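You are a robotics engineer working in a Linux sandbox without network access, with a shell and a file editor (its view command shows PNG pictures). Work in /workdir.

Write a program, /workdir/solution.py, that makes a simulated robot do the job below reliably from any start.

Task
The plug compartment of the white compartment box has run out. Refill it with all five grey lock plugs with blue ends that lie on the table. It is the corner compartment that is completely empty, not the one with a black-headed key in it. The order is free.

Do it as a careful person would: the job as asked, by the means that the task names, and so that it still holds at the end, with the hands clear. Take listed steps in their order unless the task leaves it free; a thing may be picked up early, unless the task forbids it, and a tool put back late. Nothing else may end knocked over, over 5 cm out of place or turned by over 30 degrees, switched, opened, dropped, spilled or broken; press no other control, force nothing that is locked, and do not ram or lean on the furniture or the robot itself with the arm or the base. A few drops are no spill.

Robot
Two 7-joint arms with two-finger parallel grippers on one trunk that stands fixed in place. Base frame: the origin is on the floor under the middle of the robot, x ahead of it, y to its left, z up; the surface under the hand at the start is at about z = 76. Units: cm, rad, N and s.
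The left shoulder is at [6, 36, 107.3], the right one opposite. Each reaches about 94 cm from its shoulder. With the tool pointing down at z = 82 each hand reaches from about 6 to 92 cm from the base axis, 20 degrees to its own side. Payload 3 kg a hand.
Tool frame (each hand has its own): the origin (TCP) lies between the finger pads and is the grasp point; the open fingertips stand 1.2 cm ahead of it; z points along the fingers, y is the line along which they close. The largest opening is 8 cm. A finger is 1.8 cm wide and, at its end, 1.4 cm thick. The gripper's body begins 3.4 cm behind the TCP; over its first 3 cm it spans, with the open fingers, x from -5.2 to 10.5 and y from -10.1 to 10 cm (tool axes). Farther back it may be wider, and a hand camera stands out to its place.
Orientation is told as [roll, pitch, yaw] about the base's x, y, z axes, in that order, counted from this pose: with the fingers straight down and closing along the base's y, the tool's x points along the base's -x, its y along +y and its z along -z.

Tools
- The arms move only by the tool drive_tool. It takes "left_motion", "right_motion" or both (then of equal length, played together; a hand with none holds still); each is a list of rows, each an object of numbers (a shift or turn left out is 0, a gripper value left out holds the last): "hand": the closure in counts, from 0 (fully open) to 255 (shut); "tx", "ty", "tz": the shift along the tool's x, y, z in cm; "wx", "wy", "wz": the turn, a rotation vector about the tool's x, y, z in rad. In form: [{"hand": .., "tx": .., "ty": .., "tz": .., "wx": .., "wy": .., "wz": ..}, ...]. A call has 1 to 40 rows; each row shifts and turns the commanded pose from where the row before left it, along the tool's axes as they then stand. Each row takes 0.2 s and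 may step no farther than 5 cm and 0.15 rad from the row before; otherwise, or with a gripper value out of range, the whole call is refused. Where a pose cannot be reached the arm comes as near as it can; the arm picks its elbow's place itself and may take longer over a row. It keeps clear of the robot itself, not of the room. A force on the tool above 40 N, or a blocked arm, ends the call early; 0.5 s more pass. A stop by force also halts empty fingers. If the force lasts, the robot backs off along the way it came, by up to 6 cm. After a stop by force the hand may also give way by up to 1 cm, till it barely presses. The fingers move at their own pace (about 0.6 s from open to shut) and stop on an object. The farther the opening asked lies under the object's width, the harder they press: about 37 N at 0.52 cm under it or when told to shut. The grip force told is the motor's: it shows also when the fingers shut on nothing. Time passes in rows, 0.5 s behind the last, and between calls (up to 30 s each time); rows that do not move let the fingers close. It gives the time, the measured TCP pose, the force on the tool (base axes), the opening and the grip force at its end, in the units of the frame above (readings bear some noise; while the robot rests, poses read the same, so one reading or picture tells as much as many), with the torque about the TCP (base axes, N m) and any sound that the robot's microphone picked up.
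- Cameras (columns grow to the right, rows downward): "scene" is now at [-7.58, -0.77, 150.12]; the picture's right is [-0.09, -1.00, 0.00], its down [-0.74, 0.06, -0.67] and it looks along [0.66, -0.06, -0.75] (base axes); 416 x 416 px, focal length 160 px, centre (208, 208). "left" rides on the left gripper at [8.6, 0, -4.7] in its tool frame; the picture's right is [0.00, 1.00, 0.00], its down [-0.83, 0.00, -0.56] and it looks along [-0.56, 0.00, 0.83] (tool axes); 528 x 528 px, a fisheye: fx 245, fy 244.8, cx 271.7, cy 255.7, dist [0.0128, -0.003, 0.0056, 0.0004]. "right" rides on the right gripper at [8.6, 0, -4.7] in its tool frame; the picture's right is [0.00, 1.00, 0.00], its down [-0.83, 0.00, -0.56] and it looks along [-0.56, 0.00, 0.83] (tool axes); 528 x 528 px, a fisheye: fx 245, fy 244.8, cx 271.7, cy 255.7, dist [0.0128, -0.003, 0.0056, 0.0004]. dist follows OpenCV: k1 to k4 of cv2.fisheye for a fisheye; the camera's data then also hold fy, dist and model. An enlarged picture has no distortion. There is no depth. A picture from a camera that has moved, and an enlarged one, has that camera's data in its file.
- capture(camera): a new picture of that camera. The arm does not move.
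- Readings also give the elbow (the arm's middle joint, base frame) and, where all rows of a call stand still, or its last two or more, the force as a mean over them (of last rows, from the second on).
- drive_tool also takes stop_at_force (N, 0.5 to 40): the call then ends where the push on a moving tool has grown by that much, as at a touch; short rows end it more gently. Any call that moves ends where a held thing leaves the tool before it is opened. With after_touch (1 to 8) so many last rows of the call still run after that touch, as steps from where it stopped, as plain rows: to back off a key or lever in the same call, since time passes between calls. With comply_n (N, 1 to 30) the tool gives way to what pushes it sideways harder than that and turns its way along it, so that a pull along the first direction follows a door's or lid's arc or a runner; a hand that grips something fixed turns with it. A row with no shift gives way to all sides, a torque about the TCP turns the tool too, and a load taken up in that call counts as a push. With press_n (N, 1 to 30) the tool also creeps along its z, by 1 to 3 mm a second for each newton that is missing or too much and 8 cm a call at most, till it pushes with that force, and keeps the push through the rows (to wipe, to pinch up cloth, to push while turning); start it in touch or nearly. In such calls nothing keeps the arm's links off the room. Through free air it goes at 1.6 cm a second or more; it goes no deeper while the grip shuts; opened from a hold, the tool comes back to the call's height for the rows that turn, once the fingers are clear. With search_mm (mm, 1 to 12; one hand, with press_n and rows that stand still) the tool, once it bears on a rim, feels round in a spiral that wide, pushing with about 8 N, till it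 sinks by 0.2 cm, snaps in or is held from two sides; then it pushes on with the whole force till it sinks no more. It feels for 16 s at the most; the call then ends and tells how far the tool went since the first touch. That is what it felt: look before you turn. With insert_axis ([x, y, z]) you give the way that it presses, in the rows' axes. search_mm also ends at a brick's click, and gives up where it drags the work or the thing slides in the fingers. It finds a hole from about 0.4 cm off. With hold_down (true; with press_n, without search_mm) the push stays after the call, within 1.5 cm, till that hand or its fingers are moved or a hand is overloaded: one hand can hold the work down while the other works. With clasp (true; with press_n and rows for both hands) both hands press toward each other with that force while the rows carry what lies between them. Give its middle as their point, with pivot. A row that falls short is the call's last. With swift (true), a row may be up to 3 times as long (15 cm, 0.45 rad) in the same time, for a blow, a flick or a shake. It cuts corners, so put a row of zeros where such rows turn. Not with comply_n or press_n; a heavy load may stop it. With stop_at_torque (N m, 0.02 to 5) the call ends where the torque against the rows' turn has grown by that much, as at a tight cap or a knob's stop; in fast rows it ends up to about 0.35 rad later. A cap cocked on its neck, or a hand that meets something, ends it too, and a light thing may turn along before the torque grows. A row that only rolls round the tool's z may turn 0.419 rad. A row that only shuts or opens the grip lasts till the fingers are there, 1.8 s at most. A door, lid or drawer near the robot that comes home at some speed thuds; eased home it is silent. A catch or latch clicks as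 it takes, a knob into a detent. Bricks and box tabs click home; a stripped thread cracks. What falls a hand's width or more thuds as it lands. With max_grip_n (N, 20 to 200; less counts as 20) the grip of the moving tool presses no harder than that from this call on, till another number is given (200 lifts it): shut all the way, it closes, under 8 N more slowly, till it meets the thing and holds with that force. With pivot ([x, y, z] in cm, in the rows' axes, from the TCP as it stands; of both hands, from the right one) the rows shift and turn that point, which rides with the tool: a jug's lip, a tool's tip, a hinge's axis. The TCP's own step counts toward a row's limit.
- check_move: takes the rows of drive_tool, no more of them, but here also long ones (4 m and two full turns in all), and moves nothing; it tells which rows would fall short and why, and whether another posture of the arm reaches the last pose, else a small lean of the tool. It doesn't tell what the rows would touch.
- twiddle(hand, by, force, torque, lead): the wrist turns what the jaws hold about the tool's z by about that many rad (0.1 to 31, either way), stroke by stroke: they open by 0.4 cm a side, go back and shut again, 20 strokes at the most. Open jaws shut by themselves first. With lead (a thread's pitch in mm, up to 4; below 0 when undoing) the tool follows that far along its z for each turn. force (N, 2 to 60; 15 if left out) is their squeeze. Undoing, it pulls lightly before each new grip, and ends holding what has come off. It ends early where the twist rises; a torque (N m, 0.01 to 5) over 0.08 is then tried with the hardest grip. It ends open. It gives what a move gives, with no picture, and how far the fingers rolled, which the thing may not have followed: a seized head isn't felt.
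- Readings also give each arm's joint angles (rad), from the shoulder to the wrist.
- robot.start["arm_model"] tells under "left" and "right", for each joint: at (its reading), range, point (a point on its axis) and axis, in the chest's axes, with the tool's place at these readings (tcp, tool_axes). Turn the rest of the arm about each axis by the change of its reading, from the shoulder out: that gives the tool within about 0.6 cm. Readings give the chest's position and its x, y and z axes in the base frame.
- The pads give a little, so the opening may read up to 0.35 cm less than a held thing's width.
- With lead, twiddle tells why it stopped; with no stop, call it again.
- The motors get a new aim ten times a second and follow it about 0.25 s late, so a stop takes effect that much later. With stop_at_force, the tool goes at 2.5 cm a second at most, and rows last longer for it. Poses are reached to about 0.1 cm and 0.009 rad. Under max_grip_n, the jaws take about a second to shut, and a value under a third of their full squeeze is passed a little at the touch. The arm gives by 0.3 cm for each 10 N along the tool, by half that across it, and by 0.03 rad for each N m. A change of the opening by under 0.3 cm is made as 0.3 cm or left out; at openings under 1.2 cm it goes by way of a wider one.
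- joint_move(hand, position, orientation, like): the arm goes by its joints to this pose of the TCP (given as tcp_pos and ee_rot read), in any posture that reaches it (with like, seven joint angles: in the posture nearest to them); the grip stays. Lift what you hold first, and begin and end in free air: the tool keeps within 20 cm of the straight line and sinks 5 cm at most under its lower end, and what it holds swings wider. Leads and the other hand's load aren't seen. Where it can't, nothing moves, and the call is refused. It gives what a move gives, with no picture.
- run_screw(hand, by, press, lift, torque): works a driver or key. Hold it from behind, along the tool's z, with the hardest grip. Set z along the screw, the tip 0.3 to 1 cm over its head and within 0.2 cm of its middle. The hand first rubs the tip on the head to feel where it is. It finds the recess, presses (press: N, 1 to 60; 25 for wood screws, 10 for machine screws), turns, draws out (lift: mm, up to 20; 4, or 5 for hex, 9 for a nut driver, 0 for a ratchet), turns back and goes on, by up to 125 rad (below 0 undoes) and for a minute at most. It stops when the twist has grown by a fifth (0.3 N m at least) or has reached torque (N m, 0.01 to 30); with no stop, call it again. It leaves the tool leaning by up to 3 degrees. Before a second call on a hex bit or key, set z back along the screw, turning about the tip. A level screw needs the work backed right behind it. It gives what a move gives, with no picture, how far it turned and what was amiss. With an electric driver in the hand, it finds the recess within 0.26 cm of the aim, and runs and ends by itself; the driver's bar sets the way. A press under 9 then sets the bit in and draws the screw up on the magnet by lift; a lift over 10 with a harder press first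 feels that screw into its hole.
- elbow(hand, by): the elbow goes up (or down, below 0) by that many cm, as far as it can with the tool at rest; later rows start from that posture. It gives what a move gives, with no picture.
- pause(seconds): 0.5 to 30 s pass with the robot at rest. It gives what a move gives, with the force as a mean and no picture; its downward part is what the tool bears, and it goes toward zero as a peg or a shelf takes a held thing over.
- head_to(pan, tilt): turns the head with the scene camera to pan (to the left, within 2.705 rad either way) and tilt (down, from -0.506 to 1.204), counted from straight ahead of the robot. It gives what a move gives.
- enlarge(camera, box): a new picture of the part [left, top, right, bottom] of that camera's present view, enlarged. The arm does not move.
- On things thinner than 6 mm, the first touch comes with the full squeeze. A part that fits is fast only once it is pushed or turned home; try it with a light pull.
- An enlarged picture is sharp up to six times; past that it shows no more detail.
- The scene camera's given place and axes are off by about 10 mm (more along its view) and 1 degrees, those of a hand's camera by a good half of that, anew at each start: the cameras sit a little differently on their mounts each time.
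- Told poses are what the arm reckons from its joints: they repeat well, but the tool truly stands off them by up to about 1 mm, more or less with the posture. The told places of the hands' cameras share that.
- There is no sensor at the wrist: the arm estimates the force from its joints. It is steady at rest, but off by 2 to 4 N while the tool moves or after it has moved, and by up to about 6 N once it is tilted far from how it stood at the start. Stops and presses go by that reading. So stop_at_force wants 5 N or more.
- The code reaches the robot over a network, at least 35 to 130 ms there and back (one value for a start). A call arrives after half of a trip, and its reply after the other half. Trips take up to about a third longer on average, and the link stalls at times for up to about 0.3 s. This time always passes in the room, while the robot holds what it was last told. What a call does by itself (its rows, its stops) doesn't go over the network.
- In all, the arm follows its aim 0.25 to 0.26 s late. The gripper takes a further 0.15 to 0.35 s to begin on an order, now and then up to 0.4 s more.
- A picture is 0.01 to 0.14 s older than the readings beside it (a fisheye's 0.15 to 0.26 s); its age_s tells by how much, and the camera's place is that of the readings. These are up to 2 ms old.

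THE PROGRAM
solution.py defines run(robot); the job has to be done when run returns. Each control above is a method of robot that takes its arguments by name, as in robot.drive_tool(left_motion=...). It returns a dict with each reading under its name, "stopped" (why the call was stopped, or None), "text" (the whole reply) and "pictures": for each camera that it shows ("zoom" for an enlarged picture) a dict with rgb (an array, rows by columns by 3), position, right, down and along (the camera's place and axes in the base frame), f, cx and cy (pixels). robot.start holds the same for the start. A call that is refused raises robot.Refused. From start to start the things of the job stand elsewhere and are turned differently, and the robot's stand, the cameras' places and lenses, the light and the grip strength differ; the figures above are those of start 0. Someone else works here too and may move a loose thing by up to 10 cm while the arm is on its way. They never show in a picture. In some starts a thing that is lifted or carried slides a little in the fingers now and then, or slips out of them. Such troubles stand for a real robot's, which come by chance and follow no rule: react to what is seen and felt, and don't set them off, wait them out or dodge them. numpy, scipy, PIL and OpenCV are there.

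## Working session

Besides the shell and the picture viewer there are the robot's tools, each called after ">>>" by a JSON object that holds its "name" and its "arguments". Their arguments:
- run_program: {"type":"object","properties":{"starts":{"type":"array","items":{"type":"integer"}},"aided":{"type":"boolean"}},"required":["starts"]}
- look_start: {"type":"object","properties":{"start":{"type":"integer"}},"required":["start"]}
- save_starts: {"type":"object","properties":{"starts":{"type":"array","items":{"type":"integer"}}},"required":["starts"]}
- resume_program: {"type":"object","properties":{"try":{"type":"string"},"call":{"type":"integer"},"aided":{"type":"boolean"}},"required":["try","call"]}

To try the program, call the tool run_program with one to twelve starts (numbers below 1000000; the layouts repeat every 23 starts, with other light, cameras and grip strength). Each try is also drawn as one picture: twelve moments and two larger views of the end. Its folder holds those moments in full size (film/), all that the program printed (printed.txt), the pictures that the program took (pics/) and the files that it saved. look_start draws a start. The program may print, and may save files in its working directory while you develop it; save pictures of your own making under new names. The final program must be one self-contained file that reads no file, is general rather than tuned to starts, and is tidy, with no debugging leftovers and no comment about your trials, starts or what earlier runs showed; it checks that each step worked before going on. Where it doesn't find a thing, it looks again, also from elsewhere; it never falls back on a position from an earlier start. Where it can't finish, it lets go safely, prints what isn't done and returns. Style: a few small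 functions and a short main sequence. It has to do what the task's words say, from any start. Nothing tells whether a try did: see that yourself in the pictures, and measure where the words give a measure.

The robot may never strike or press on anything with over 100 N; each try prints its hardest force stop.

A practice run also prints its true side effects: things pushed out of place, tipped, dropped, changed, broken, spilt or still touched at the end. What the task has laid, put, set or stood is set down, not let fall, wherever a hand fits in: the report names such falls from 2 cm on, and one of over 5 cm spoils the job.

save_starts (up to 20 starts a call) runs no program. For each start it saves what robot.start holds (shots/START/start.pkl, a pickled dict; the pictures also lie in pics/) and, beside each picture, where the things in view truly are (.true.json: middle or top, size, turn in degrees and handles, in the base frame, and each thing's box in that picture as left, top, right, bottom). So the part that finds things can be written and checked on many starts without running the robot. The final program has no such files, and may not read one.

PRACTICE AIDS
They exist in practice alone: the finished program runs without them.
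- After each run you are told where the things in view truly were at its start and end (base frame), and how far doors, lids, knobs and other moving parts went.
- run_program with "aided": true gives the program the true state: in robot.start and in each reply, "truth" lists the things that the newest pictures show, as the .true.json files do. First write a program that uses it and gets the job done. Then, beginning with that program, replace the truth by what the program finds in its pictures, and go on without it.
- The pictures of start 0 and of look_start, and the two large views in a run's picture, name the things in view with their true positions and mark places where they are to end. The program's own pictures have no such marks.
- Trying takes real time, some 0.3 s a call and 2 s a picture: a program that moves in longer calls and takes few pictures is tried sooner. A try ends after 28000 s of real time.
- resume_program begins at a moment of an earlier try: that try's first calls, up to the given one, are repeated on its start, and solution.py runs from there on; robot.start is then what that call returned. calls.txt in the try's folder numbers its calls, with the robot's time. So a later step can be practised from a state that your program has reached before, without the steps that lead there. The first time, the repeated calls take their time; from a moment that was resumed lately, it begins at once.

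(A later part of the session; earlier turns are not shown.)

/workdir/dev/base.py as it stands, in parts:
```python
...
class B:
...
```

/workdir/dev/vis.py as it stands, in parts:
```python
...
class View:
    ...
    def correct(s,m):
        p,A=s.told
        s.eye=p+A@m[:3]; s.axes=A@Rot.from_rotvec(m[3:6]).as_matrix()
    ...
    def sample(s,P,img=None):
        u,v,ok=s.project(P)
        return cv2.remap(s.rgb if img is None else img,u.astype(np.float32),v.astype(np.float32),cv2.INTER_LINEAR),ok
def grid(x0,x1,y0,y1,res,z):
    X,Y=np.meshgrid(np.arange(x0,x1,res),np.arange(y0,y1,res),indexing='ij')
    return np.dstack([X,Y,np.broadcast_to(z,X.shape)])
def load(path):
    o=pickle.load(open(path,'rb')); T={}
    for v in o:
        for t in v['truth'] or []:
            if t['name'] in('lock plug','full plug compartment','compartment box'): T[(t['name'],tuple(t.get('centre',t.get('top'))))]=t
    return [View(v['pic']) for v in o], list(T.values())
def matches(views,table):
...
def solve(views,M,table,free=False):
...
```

>>> {"name": "run_program", "arguments": {"starts": [5,8,22], "aided": true}}

```text
start 5: the program ran to its end; ended at 318 s after 161 calls; force stops 0; side effects: none; picture: runs/007_start5/film.png
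truly, at the start (base frame, cm): lock plug middle [92.2, 35.2, 76.7], turned -103.0 degrees; full plug compartment top [81.5, 9.8, 76.3], turned 91.0 degrees; lock plug middle [54.2, 21.6, 76.7], turned -18.0 degrees; lock plug middle [59.3, 9.5, 76.7], turned 161.0 degrees; lock plug middle [56.9, -7.6, 76.7], turned -53.0 degrees; lock plug middle [62.4, -5.7, 76.7], turned 148.0 degrees; key pair middle [62.4, 36.4, 79.4], turned 172.0 degrees; key pair middle [60.4, 34.3, 78.2], turned -49.0 degrees; key ring middle [57.7, 36.5, 77.6], turned to 30.6 degrees (shut -150.0, open 150.0); second key middle [64.6, 38.7, 78.7], turned to 37.5 degrees (shut -150.0, open 150.0); second key middle [55.9, 37.8, 77.2], turned to -37.2 degrees (shut -150.0, open 150.0); second key middle [67.6, 37.6, 79.4], turned to 47.5 degrees (shut -150.0, open 150.0); second key middle [56.7, 34.2, 77.3], turned to 52.3 degrees (shut -150.0, open 150.0); key ring middle [65.9, 35.8, 78.8], turned to -6.8 degrees (shut -150.0, open 150.0); key pair middle [66.5, 37.0, 78.9], turned -111.0 degrees; key middle [64.7, 42.2, 78.0], turned -31.0 degrees
truly, at the end (base frame, cm): lock plug middle [81.0, 10.3, 77.0], turned -118.0 degrees; full plug compartment top [81.5, 9.8, 76.3], turned 91.0 degrees; lock plug middle [84.0, 9.1, 77.0], turned 10.0 degrees; lock plug middle [83.3, 10.5, 77.0], turned -158.0 degrees; lock plug middle [79.3, 10.2, 77.5], turned 171.0 degrees; lock plug middle [83.3, 9.9, 78.1], turned -175.0 degrees; high-window wafer middle [87.1, 13.2, 76.3], turned 89.0 degrees; high-window wafer middle [88.2, 13.0, 76.4], turned -32.0 degrees; high-window wafer middle [86.9, 14.1, 76.2], turned -75.0 degrees; high-window wafer middle [87.8, 12.4, 76.1], turned 1.0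 degrees; high-window wafer middle [89.0, 11.5, 76.3], turned -119.0 degrees; compartment box middle [77.1, 0.7, 78.4], turned 91.0 degrees; high-window wafer middle [88.3, 14.2, 76.5], turned -92.0 degrees; high-window wafer middle [88.9, 12.4, 76.3], turned -135.0 degrees; high-window wafer middle [89.8, 11.3, 76.2], turned -135.0 degrees; high-window wafer middle [89.3, 13.9, 76.3], turned -115.0 degrees
truly, parts that move: key ring turns from -150 (shut) to 150 (open) degrees: 30.6 at the start, 30.6 to 30.6 on the way, 30.6 at the end; second key turns from -150 (shut) to 150 (open) degrees: 37.5 at the start, 37.5 to 37.5 on the way, 37.5 at the end; second key turns from -150 (shut) to 150 (open) degrees: -37.2 at the start, -37.2 to -37.2 on the way, -37.2 at the end; second key turns from -150 (shut) to 150 (open) degrees: 47.5 at the start, 47.5 to 47.5 on the way, 47.5 at the end; second key turns from -150 (shut) to 150 (open) degrees: 52.3 at the start, 52.3 to 52.3 on the way, 52.3 at the end; key ring turns from -150 (shut) to 150 (open) degrees: -6.8 at the start, -6.8 to -6.8 on the way, -6.8 at the end; second key turns from -150 (shut) to 150 (open) degrees: -3.5 at the start, -3.5 to -3.5 on the way, -3.5 at the end; key ring turns from -150 (shut) to 150 (open) degrees: -37.9 at the start, -37.9 to -37.9 on the way, -37.9 at the end
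PLUG [92.2 35.2 76.7] -103.0 ends 1 q [92.2  35.2  77.63 -3.37 -0.11 -0.46]
  s None
  err [0.04 0.04 0.07 0.   0.   0.  ] None [0.8, -1.3, 3.6] [38.09, 41.32, 103.99]
  set th 2 err [-0.03  0.07 -0.59  0.    0.   -0.  ]  [-0.1, -0.7, 0.5] w (3.26, 22.0) 3.26 3.26 3.26
PLUG [54.2 21.6 76.7] -18.0 ends 0 q [54.2  21.6  77.35 -3.46 -0.   -0.  ]
  s None
  err [-0.02 -0.06 -0.03 -0.01 -0.   -0.  ] None [-0.8, -0.7, 0.0] [29.79, 48.11, 126.1]
  set th 6 err [ 0.04 -0.02  0.5  -0.   -0.   -0.  ] stopped in row 17 (l [-3.1, 0.2, 1.9] w (1.16, 23.2) 1.16 1.16 1.16
PLUG [59.3  9.5 76.7] 161.0 ends 0 q [59.3   9.5  77.35 -3.47 -0.   -0.  ]
  s None
  err [-0.03  0.07  0.07  0.   -0.   -0.  ] None [-2.3, -2.3, 0.8] [34.8, 41.2, 121.79]
  set th 2 err [ 0.09  0.02  0.55 -0.    0.    0.  ] stopped in row 16 (l [-0.5, 2.1, 0.9] w (1.16, 23.0) 1.16 1.16 1.16
PLUG [56.9 -7.6 76.7] -53.0 ends 0 q [56.9  -7.6  77.6  -0.93  0.    0.  ]
  s None
  err [ 0.   -0.07  0.02  0.    0.01 -0.  ] None [-2.5, -0.9, 1.9] [33.02, 24.6, 121.79]
  set th 0 err [ 0.1  -0.1   1.91 -0.01  0.   -0.  ] stopped in row 13 (l [2.0, -0.3, 0.5] w (1.12, 22.9) 1.12 1.12 1.12
PLUG [62.4 -5.7 76.7] 148.0 ends 0 q [62.4 -5.7 77.6 -3.7 -0.  -0. ]
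  s None
  err [ 0.01  0.01 -0.01 -0.    0.    0.01] None [1.0, 1.4, 0.7] [36.91, 29.9, 115.79]
  set th 6 err [-0.04 -0.09  1.61 -0.   -0.   -0.01] stopped in row 14 (l [-0.3, -1.0, 0.2] w (1.12, 22.8) 1.12 1.12 1.12

start 8: the program ran to its end; ended at 317 s after 161 calls; force stops 0; side effects: key pair twin was changed; picture: runs/007_start8/film.png
truly, at the start (base frame, cm): lock plug middle [89.2, 21.5, 76.7], turned 23.0 degrees; lock plug middle [59.6, 17.4, 76.7], turned 162.0 degrees; lock plug middle [51.9, 30.0, 76.7], turned -128.0 degrees; lock plug middle [58.5, 12.1, 76.7], turned 158.0 degrees; lock plug middle [51.5, 3.4, 76.7], turned -69.0 degrees; second key middle [51.8, 35.4, 76.4], turned to 5.3 degrees (shut -150.0, open 150.0); second key middle [56.7, 34.2, 77.3], turned to 52.3 degrees (shut -150.0, open 150.0); second key middle [55.9, 37.8, 77.2], turned to -37.2 degrees (shut -150.0, open 150.0); second key middle [55.5, 36.4, 76.3], turned to -49.4 degrees (shut -150.0, open 150.0); key pair middle [55.8, 39.6, 76.5], turned 28.0 degrees; key pair middle [57.7, 31.1, 76.3], turned -62.0 degrees; key pair middle [60.4, 34.3, 78.2], turned -49.0 degrees; key middle [56.9, 28.3, 76.3], turned 117.0 degrees; key middle [58.9, 34.5, 77.5], turned -149.0 degrees; key pair middle [57.5, 37.3, 76.6], turned -151.0 degrees; key middle [57.1, 44.1, 76.3], turned 24.0 degrees
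truly, at the end (base frame, cm): lock plug middle [82.8, 9.7, 79.6], turned 0.0 degrees; full plug compartment top [81.5, 9.8, 76.3], turned 91.0 degrees; lock plug middle [83.3, 9.7, 77.0], turned -179.0 degrees; lock plug middle [81.7, 9.7, 78.3], turned -180.0 degrees; lock plug middle [79.1, 9.8, 78.7], turned -179.0 degrees; high-window wafer middle [87.1, 13.2, 76.3], turned 89.0 degrees; high-window wafer middle [88.2, 13.0, 76.4], turned -32.0 degrees; high-window wafer middle [86.9, 14.1, 76.2], turned -75.0 degrees; high-window wafer middle [87.8, 12.4, 76.1], turned 1.0 degrees; high-window wafer middle [89.0, 11.5, 76.3], turned -119.0 degrees; high-window wafer middle [88.3, 14.2, 76.5], turned -92.0 degrees; compartment box middle [77.1, 0.7, 78.4], turned 91.0 degrees; high-window wafer middle [88.9, 12.4, 76.3], turned -135.0 degrees; high-window wafer middle [87.8, 14.7, 76.2], turned -52.0 degrees; high-window wafer middle [89.8, 11.3, 76.2], turned -135.0 degrees; high-window wafer middle [89.1, 14.3, 76.3], turned -144.0 degrees
truly, parts that move: second key turns from -150 (shut) to 150 (open) degrees: 5.3 at the start, 4.9 to 5.3 on the way, 4.9 at the end; second key turns from -150 (shut) to 150 (open) degrees: 52.3 at the start, 52.3 to 52.4 on the way, 52.4 at the end; second key turns from -150 (shut) to 150 (open) degrees: -37.2 at the start, -37.2 to -33.5 on the way, -33.5 at the end; second key turns from -150 (shut) to 150 (open) degrees: -49.4 at the start, -49.4 to -49.4 on the way, -49.4 at the end; second key turns from -150 (shut) to 150 (open) degrees: -3.5 at the start, -3.5 to -3.5 on the way, -3.5 at the end; second key turns from -150 (shut) to 150 (open) degrees: 37.5 at the start, 37.5 to 37.5 on the way, 37.5 at the end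; second key turns from -150 (shut) to 150 (open) degrees: -14 at the start, -14 to -14 on the way, -14 at the end; key ring turns from -150 (shut) to 150 (open) degrees: 30.6 at the start, -39.6 to 30.6 on the way, -39.6 at the end
PLUG [59.6 17.4 76.7] 162.0 ends 0 q [59.6  17.4  77.35 -3.46 -0.   -0.  ]
  s None
  err [ 0.04 -0.03 -0.    0.   -0.    0.01] None [-0.7, 1.2, 0.8] [32.9, 45.2, 123.4]
  set th 0 err [ 0.    0.02 -0.49 -0.   -0.   -0.  ]  [-1.5, 0.7, 0.4] w (1.15, 39.2) 1.15 1.15 1.15
PLUG [51.9 30.  76.7] -128.0 ends 0 q [51.9  30.   77.35 -2.23  0.   -0.  ]
  s None
  err [0.11 0.   0.08 0.01 0.   0.  ] stopped in row 9 (left hand): the force on the tool changed by as much as was asked; the commanded pose now lies on the row's line, as far along as the tool got [-0.5, 0.5, 0.8] [23.4, 21.99, 131.17]
  set th 6 err [ 0.01  0.05 -0.51 -0.   -0.   -0.  ]  [-0.8, 0.5, 2.1] w (1.12, 38.7) 1.12 1.12 1.12
PLUG [58.5 12.1 76.7] 158.0 ends 0 q [58.5  12.1  77.35 -3.53 -0.   -0.  ]
  s None
  err [ 0.02  0.    0.01  0.   -0.    0.  ] None [0.4, 0.6, 0.6] [21.98, 14.2, 125.6]
  set th 2 err [ 0.11 -0.07  0.61 -0.    0.    0.  ] stopped in row 17 (l [-0.8, 0.7, 1.5] w (1.15, 39.0) 1.15 1.15 1.15
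PLUG [51.5  3.4 76.7] -69.0 ends 0 q [51.5   3.4  77.35 -1.2   0.    0.  ]
  s None
  err [ 0.03  0.02 -0.03  0.   -0.   -0.01] None [0.4, 0.7, 1.4] [11.4, 7.09, 121.39]
  set th 0 err [ 0.    0.04  1.76 -0.   -0.    0.  ] stopped in row 13 (l [-1.8, 1.0, 1.4] w (1.15, 38.9) 1.15 1.15 1.15
PLUG [89.2 21.5 76.7] 23.0 ends 0 q [89.2  21.5  77.84 -2.74  0.14 -0.34]
  s None
  err [ 0.02 -0.02  0.05  0.    0.    0.  ] None [-0.5, 1.4, -0.1] [36.48, 24.7, 104.3]
  set th 6 err [-0.02  0.01  2.3  -0.01 -0.01 -0.  ] stopped in row 13 (l [-0.7, 3.0, 1.1] w (1.12, 39.0) 1.12 1.12 1.12

start 22: the program ran to its end; ended at 268 s after 141 calls; force stops 0; side effects: none; picture: runs/007_start22/film.png
truly, at the start (base frame, cm): full plug compartment top [81.5, 9.8, 76.3], turned 91.0 degrees; lock plug middle [93.3, 29.0, 76.7], turned 151.0 degrees; lock plug middle [83.1, 21.7, 76.7], turned 163.0 degrees; lock plug middle [55.3, -7.1, 76.7], turned 104.0 degrees; lock plug middle [45.6, 20.1, 76.7], turned 101.0 degrees; key pair middle [62.4, 36.4, 79.4], turned 172.0 degrees; key pair middle [60.4, 34.3, 78.2], turned -49.0 degrees; second key middle [56.7, 34.2, 77.3], turned to 52.3 degrees (shut -150.0, open 150.0); second key middle [55.9, 37.8, 77.2], turned to -37.2 degrees (shut -150.0, open 150.0); key middle [58.9, 34.5, 77.5], turned -149.0 degrees; second key middle [64.6, 38.7, 78.7], turned to 37.5 degrees (shut -150.0, open 150.0); key pair middle [62.6, 35.9, 77.6], turned 106.0 degrees; second key middle [67.6, 37.6, 79.4], turned to 47.5 degrees (shut -150.0, open 150.0); key pair middle [57.7, 31.1, 76.3], turned -62.0 degrees; second key middle [51.8, 35.4, 76.4], turned to 5.3 degrees (shut -150.0, open 150.0); key pair middle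 [66.5, 37.0, 78.9], turned -111.0 degrees
truly, at the end (base frame, cm): lock plug middle [90.0, 3.3, 76.7], turned -84.0 degrees; full plug compartment top [81.5, 9.8, 76.3], turned 91.0 degrees; lock plug middle [78.7, 9.1, 77.0], turned 179.0 degrees; lock plug middle [79.5, 10.5, 77.0], turned 177.0 degrees; lock plug middle [83.4, 9.8, 77.0], turned -1.0 degrees; lock plug middle [81.6, 13.3, 77.0], turned 4.0 degrees; compartment box middle [77.1, 0.7, 78.4], turned 91.0 degrees; high-window wafer middle [91.5, 12.9, 76.1], turned -113.0 degrees; high-window wafer middle [80.9, -7.5, 76.4], turned 17.0 degrees; centre-window wafer middle [78.4, -8.1, 76.4], turned -45.0 degrees; raised-window wafer middle [79.6, -8.4, 76.4], turned 53.0 degrees; key middle [84.8, -8.0, 76.6], turned 90.0 degrees; key middle [63.2, 12.5, 76.3], turned -102.0 degrees; key pair middle [75.5, 28.3, 76.4], turned -4.0 degrees; raised-window wafer middle [83.4, -19.9, 76.1], turned 104.0 degrees; raised-window wafer middle [71.0, -17.3, 76.1], turned -26.0 degrees
truly, parts that move: second key turns from -150 (shut) to 150 (open) degrees: 52.3 at the start, 52.3 to 52.3 on the way, 52.3 at the end; second key turns from -150 (shut) to 150 (open) degrees: -37.2 at the start, -37.2 to -37.2 on the way, -37.2 at the end; second key turns from -150 (shut) to 150 (open) degrees: 37.5 at the start, 37.5 to 37.5 on the way, 37.5 at the end; second key turns from -150 (shut) to 150 (open) degrees: 47.5 at the start, 47.5 to 47.5 on the way, 47.5 at the end; second key turns from -150 (shut) to 150 (open) degrees: 5.3 at the start, 5.3 to 5.3 on the way, 5.3 at the end; second key turns from -150 (shut) to 150 (open) degrees: -3.5 at the start, -3.5 to -3.5 on the way, -3.5 at the end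; second key turns from -150 (shut) to 150 (open) degrees: -14 at the start, -14 to -14 on the way, -14 at the end; key ring turns from -150 (shut) to 150 (open) degrees: 30.6 at the start, -40.8 to 30.6 on the way, -39.6 at the end
PLUG [93.3 29.  76.7] 151.0 ends 0 q [93.3  29.   77.65 -3.65 -0.3  -0.55]
  s None
  err [-0.04  0.02  0.07 -0.    0.    0.  ] None [1.4, -2.1, 0.8] [38.0, 38.89, 101.3]
  set th 0 err [ 0.02 -0.12  0.06  0.01 -0.   -0.  ] stopped in row 18 (l [-0.5, 1.4, 0.5] w (1.16, 33.2) 1.16 1.16 1.16
PLUG [55.3 -7.1 76.7] 104.0 ends 0 q [55.3  -7.1  77.6  -1.33  0.    0.  ]
  s None
  err [ 0.08  0.09 -0.1   0.   -0.    0.  ] None [-0.5, 1.0, 0.7] [33.29, 26.1, 122.3]
  set th 6 err [-0.03  0.08 -0.44 -0.01 -0.   -0.  ]  [-0.8, 0.6, 0.4] w (1.12, 32.8) 1.12 1.12 1.12
PLUG [45.6 20.1 76.7] 101.0 ends 0 q [45.6  20.1  77.35 -1.38  0.    0.  ]
  s None
  err [-0.02 -0.05  0.01 -0.    0.   -0.  ] None [1.2, 1.3, -0.7] [18.48, 19.6, 132.61]
  set th 2 err [ 0.04  0.09  0.57  0.    0.   -0.01] stopped in row 16 (l [-1.1, 1.5, 0.4] w (1.16, 32.7) 1.16 1.16 1.16
PLUG [83.1 21.7 76.7] 163.0 ends 0 q [83.1  21.7  77.6  -3.44 -0.   -0.  ]
  s None
  err [ 0.06 -0.03 -0.03 -0.    0.    0.  ] None [-2.4, 1.0, 0.3] [36.59, 24.6, 108.4]
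  set th 0 err [ 0.09 -0.02  0.66  0.   -0.   -0.  ] stopped in row 16 (l [0.3, 2.0, 2.0] w (1.12, 33.1) 1.12 1.12 1.12
no grasp [90.   3.3 76.7]
```

```bash
ls /workdir/runs
```

```text
003_start0
004_start0
005_start1
006_start19
006_start3
006_start7
006_start8
007_start22
007_start5
007_start8
```

```bash
cd /workdir; cat > /tmp/a.py <<'EOF'
import sys,warnings; sys.path.insert(0,'dev'); warnings.simplefilter('ignore')
from vis import *
o=pickle.load(open('runs/007_start22/log.pkl','rb'))
last=None
for i,v in enumerate(o):
    L=[t['centre'] for t in v['truth'] if t['name']=='lock plug']
    if i<16: print(i,v['tag'],v['rd']['clock'],L)
s=pickle.load(open('shots/22/start.pkl','rb'))
ims=[cv2.resize(s['pictures']['scene']['rgb'],(528,528)),s['pictures']['left']['rgb'],s['pictures']['right']['rgb']]+[o[i]['pic']['rgb'] for i in (8,13,14)]
cv2.imwrite('/tmp/v.png',np.vstack([np.hstack(ims[i:i+3])[:400] for i in range(0,len(ims),3)])[:,:,::-1])
EOF
python3 /tmp/a.py 2>&1 | grep -v -i warn
```

```text
0 survey 3.3 [[93.3, 29.0, 76.7], [55.3, -7.1, 76.7], [45.6, 20.1, 76.7]]
1 survey 6.0 [[93.3, 29.0, 76.7], [83.1, 21.7, 76.7], [55.3, -7.1, 76.7], [45.6, 20.1, 76.7]]
2 survey 8.6 [[93.3, 29.0, 76.7], [55.3, -7.1, 76.7], [45.6, 20.1, 76.7]]
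3 survey 11.0 [[93.3, 29.0, 76.7], [83.1, 21.7, 76.7], [55.3, -7.1, 76.7], [45.6, 20.1, 76.7]]
4 survey 13.6 [[90.0, 3.3, 76.7], [93.3, 29.0, 76.7], [83.1, 21.7, 76.7], [45.6, 20.1, 76.7]]
5 survey 16.2 [[90.0, 3.3, 76.7], [93.3, 29.0, 76.7], [83.1, 21.7, 76.7], [45.6, 20.1, 76.7]]
6 survey 20.0 [[90.0, 3.3, 76.7], [93.3, 29.0, 76.7], [83.1, 21.7, 76.7], [55.3, -7.1, 76.7], [45.6, 20.1, 76.7]]
7 survey 23.9 [[90.0, 3.3, 76.7], [93.3, 29.0, 76.7], [83.1, 21.7, 76.7], [55.3, -7.1, 76.7], [45.6, 20.1, 76.7]]
8 survey 26.9 [[90.0, 3.3, 76.7], [93.3, 29.0, 76.7], [83.1, 21.7, 76.7], [55.3, -7.1, 76.7], [45.6, 20.1, 76.7]]
9 survey 29.5 [[93.3, 29.0, 76.7], [83.1, 21.7, 76.7], [55.3, -7.1, 76.7], [45.6, 20.1, 76.7]]
10 survey 32.7 [[93.3, 29.0, 76.7], [83.1, 21.7, 76.7], [55.3, -7.1, 76.7], [45.6, 20.1, 76.7]]
11 survey 36.5 [[90.0, 3.3, 76.7], [93.3, 29.0, 76.7], [83.1, 21.7, 76.7], [55.3, -7.1, 76.7], [45.6, 20.1, 76.7]]
12 box 40.5 [[90.0, 3.3, 76.7], [93.3, 29.0, 76.7], [83.1, 21.7, 76.7], [45.6, 20.1, 76.7]]
13 box 44.4 [[90.0, 3.3, 76.7], [93.3, 29.0, 76.7], [83.1, 21.7, 76.7], [55.3, -7.1, 76.7], [45.6, 20.1, 76.7]]
14 box 48.2 [[90.0, 3.3, 76.7], [93.3, 29.0, 76.7], [83.1, 21.7, 76.7], [55.3, -7.1, 76.7], [45.6, 20.1, 76.7]]
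15 plug 50.4 [[90.0, 3.3, 76.7], [93.3, 29.0, 76.7], [83.1, 21.7, 76.7], [45.6, 20.1, 76.7]]
```

View /tmp/v.png

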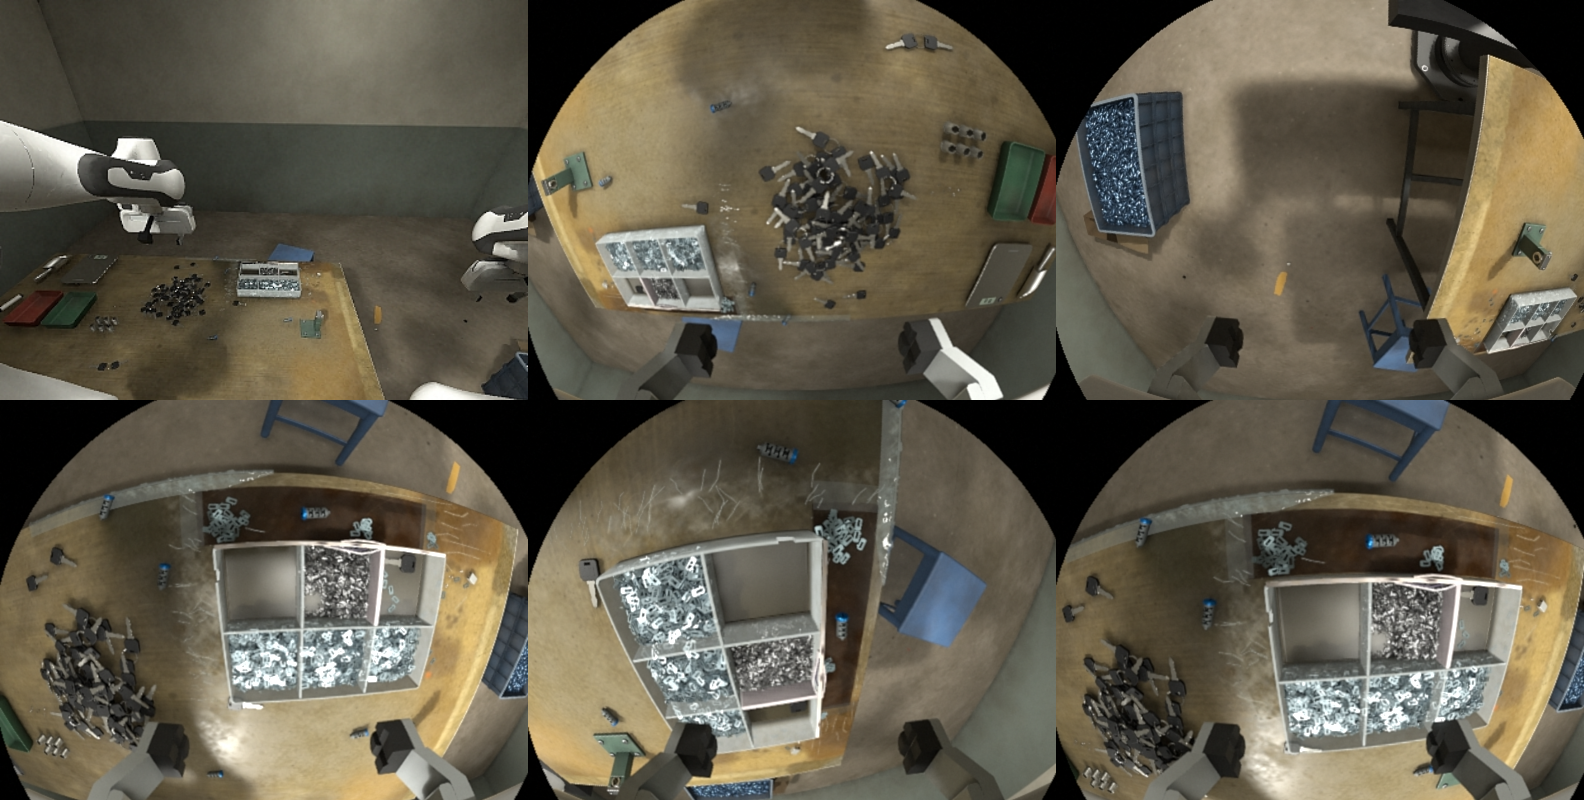

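```bash
cd /workdir; cat >> dev/vis.py <<'EOF'
def loadlog(path):
    o=pickle.load(open(path,'rb'))
    V=[View(v['pic']) for v in o]
    for v,e in zip(V,o): v.tag=e['tag']; v.truth=e['truth']; v.rd=e['rd']
    S=[v for v in V if v.tag=='survey']
    import os
    f=path.replace('log.pkl','mount.npy')
    if os.path.exists(f): m=np.load(f)
    else:
        m,r=solve(S,matches(S,76.0),76.0,True); np.save(f,m)
    for v in V: v.correct(m)
    L=np.log(np.array([v.rgb[60:300,120:420] for v in S]).astype(np.float32)+8); tint=np.median(L[...,0]-L[...,2])
    for v in V:
        L=np.log(cv2.GaussianBlur(v.rgb.astype(np.float32),(0,0),0.8)+8); v.warm=L[...,0]-L[...,2]-tint
    print(path,m,tint)
    return V
EOF
cat > /tmp/a.py <<'EOF'
import sys,warnings; sys.path.insert(0,'dev'); warnings.simplefilter('ignore')
from vis import *
rows=[]
def cm(A): return cv2.applyColorMap(np.uint8(np.clip((A+0.8)/1.1,0,1)*255),cv2.COLORMAP_TURBO)[...,::-1]
for p in sorted(glob.glob('runs/007*/log.pkl')):
    V=loadlog(p)
    P=[v for v in V if v.tag=='plug']; B=[v for v in V if v.tag=='box']
    for k in range(0,len(P),3):
        vs=P[k:k+3]; tcp=np.array(vs[1].rd['left_tcp_pos'])
        L=[t for v in vs for t in v.truth if t['name']=='lock plug']
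        c=min((np.array(t['centre']) for t in L),key=lambda c:np.linalg.norm(c[:2]-tcp[:2])+(10 if c[2]>76.8 else 0))
        G=grid(c[0]-4,c[0]+4,c[1]-4,c[1]+4,0.05,76.7)
        W=np.array([v.sample(G,v.warm)[0] for v in vs])
        rows.append(np.hstack([v.sample(G)[0] for v in vs]+[cm(np.median(W,0)),cm(W.max(0))])[::-1])
    for k in (3,9,len(B)-3):
        vs=B[k:k+3]
        c=[t for v in vs for t in v.truth if t['name']=='full plug compartment'][0]['top']
        G=grid(c[0]-6,c[0]+6,c[1]-6,c[1]+6,0.075,77.0)
        W=np.array([v.sample(G,v.warm)[0] for v in vs])
        rows.append(np.hstack([v.sample(G)[0] for v in vs]+[cm(np.median(W,0)),cm(W.max(0))])[::-1])
n=len(rows)//2
cv2.imwrite('/tmp/v.png',np.hstack([np.vstack(rows[:n]),np.vstack(rows[n:2*n])])[:,:,::-1])
EOF
python3 /tmp/a.py 2>&1 | grep -v -i warn
```

```text
runs/007_start22/log.pkl [-0.29  0.5   0.07 -0.01  0.    0.01  0.09] 0.33103275
runs/007_start5/log.pkl [ 0.19 -0.58  0.06  0.01 -0.01 -0.   -0.08] 0.42608452
runs/007_start8/log.pkl [ 0.42  0.57  0.38 -0.    0.    0.   -0.28] 0.35393143
Traceback (most recent call last):
  File "/tmp/a.py", line 22, in <module>
    cv2.imwrite('/tmp/v.png',np.hstack([np.vstack(rows[:n]),np.vstack(rows[n:2*n])])[:,:,::-1])
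                                                            ~~~~~~~~~^^^^^^^^^^^^^
ValueError: all the input array dimensions except for the concatenation axis must match exactly, but along dimension 1, the array at index 0 has size 800 and the array at index 6 has size 805
```

View /tmp/v.png

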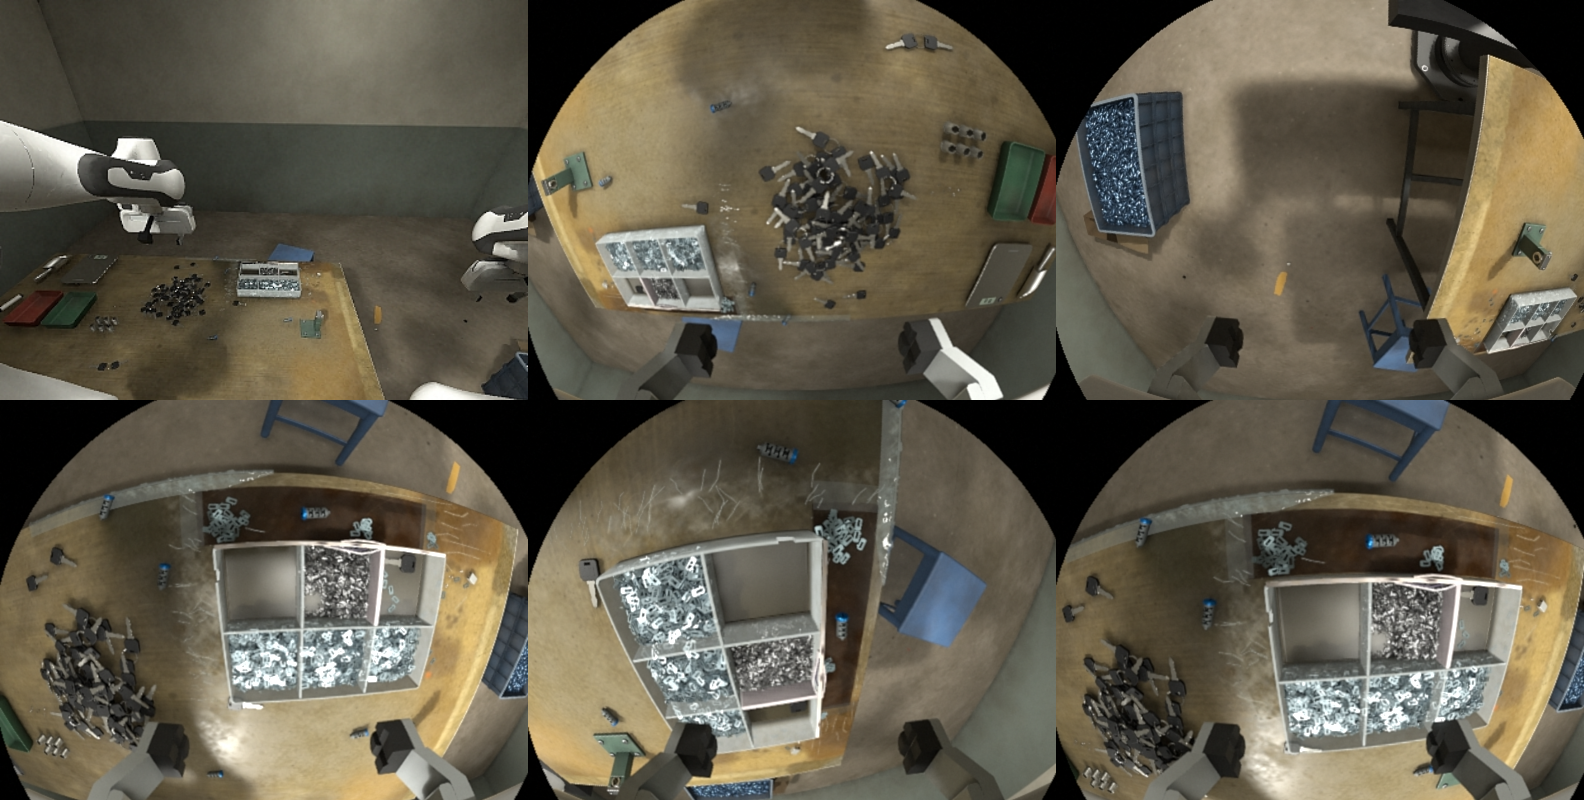

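```bash
cd /workdir; sed -i 's/^n=len(rows)\/\/2/rows=[cv2.resize(r,(800,160)) for r in rows]; n=len(rows)\/\/2/' /tmp/a.py; python3 /tmp/a.py 2>&1 | grep -v -i warn
```

```text
runs/007_start22/log.pkl [-0.29  0.5   0.07 -0.01  0.    0.01  0.09] 0.33103275
runs/007_start5/log.pkl [ 0.19 -0.58  0.06  0.01 -0.01 -0.   -0.08] 0.42608452
runs/007_start8/log.pkl [ 0.42  0.57  0.38 -0.    0.    0.   -0.28] 0.35393143
```

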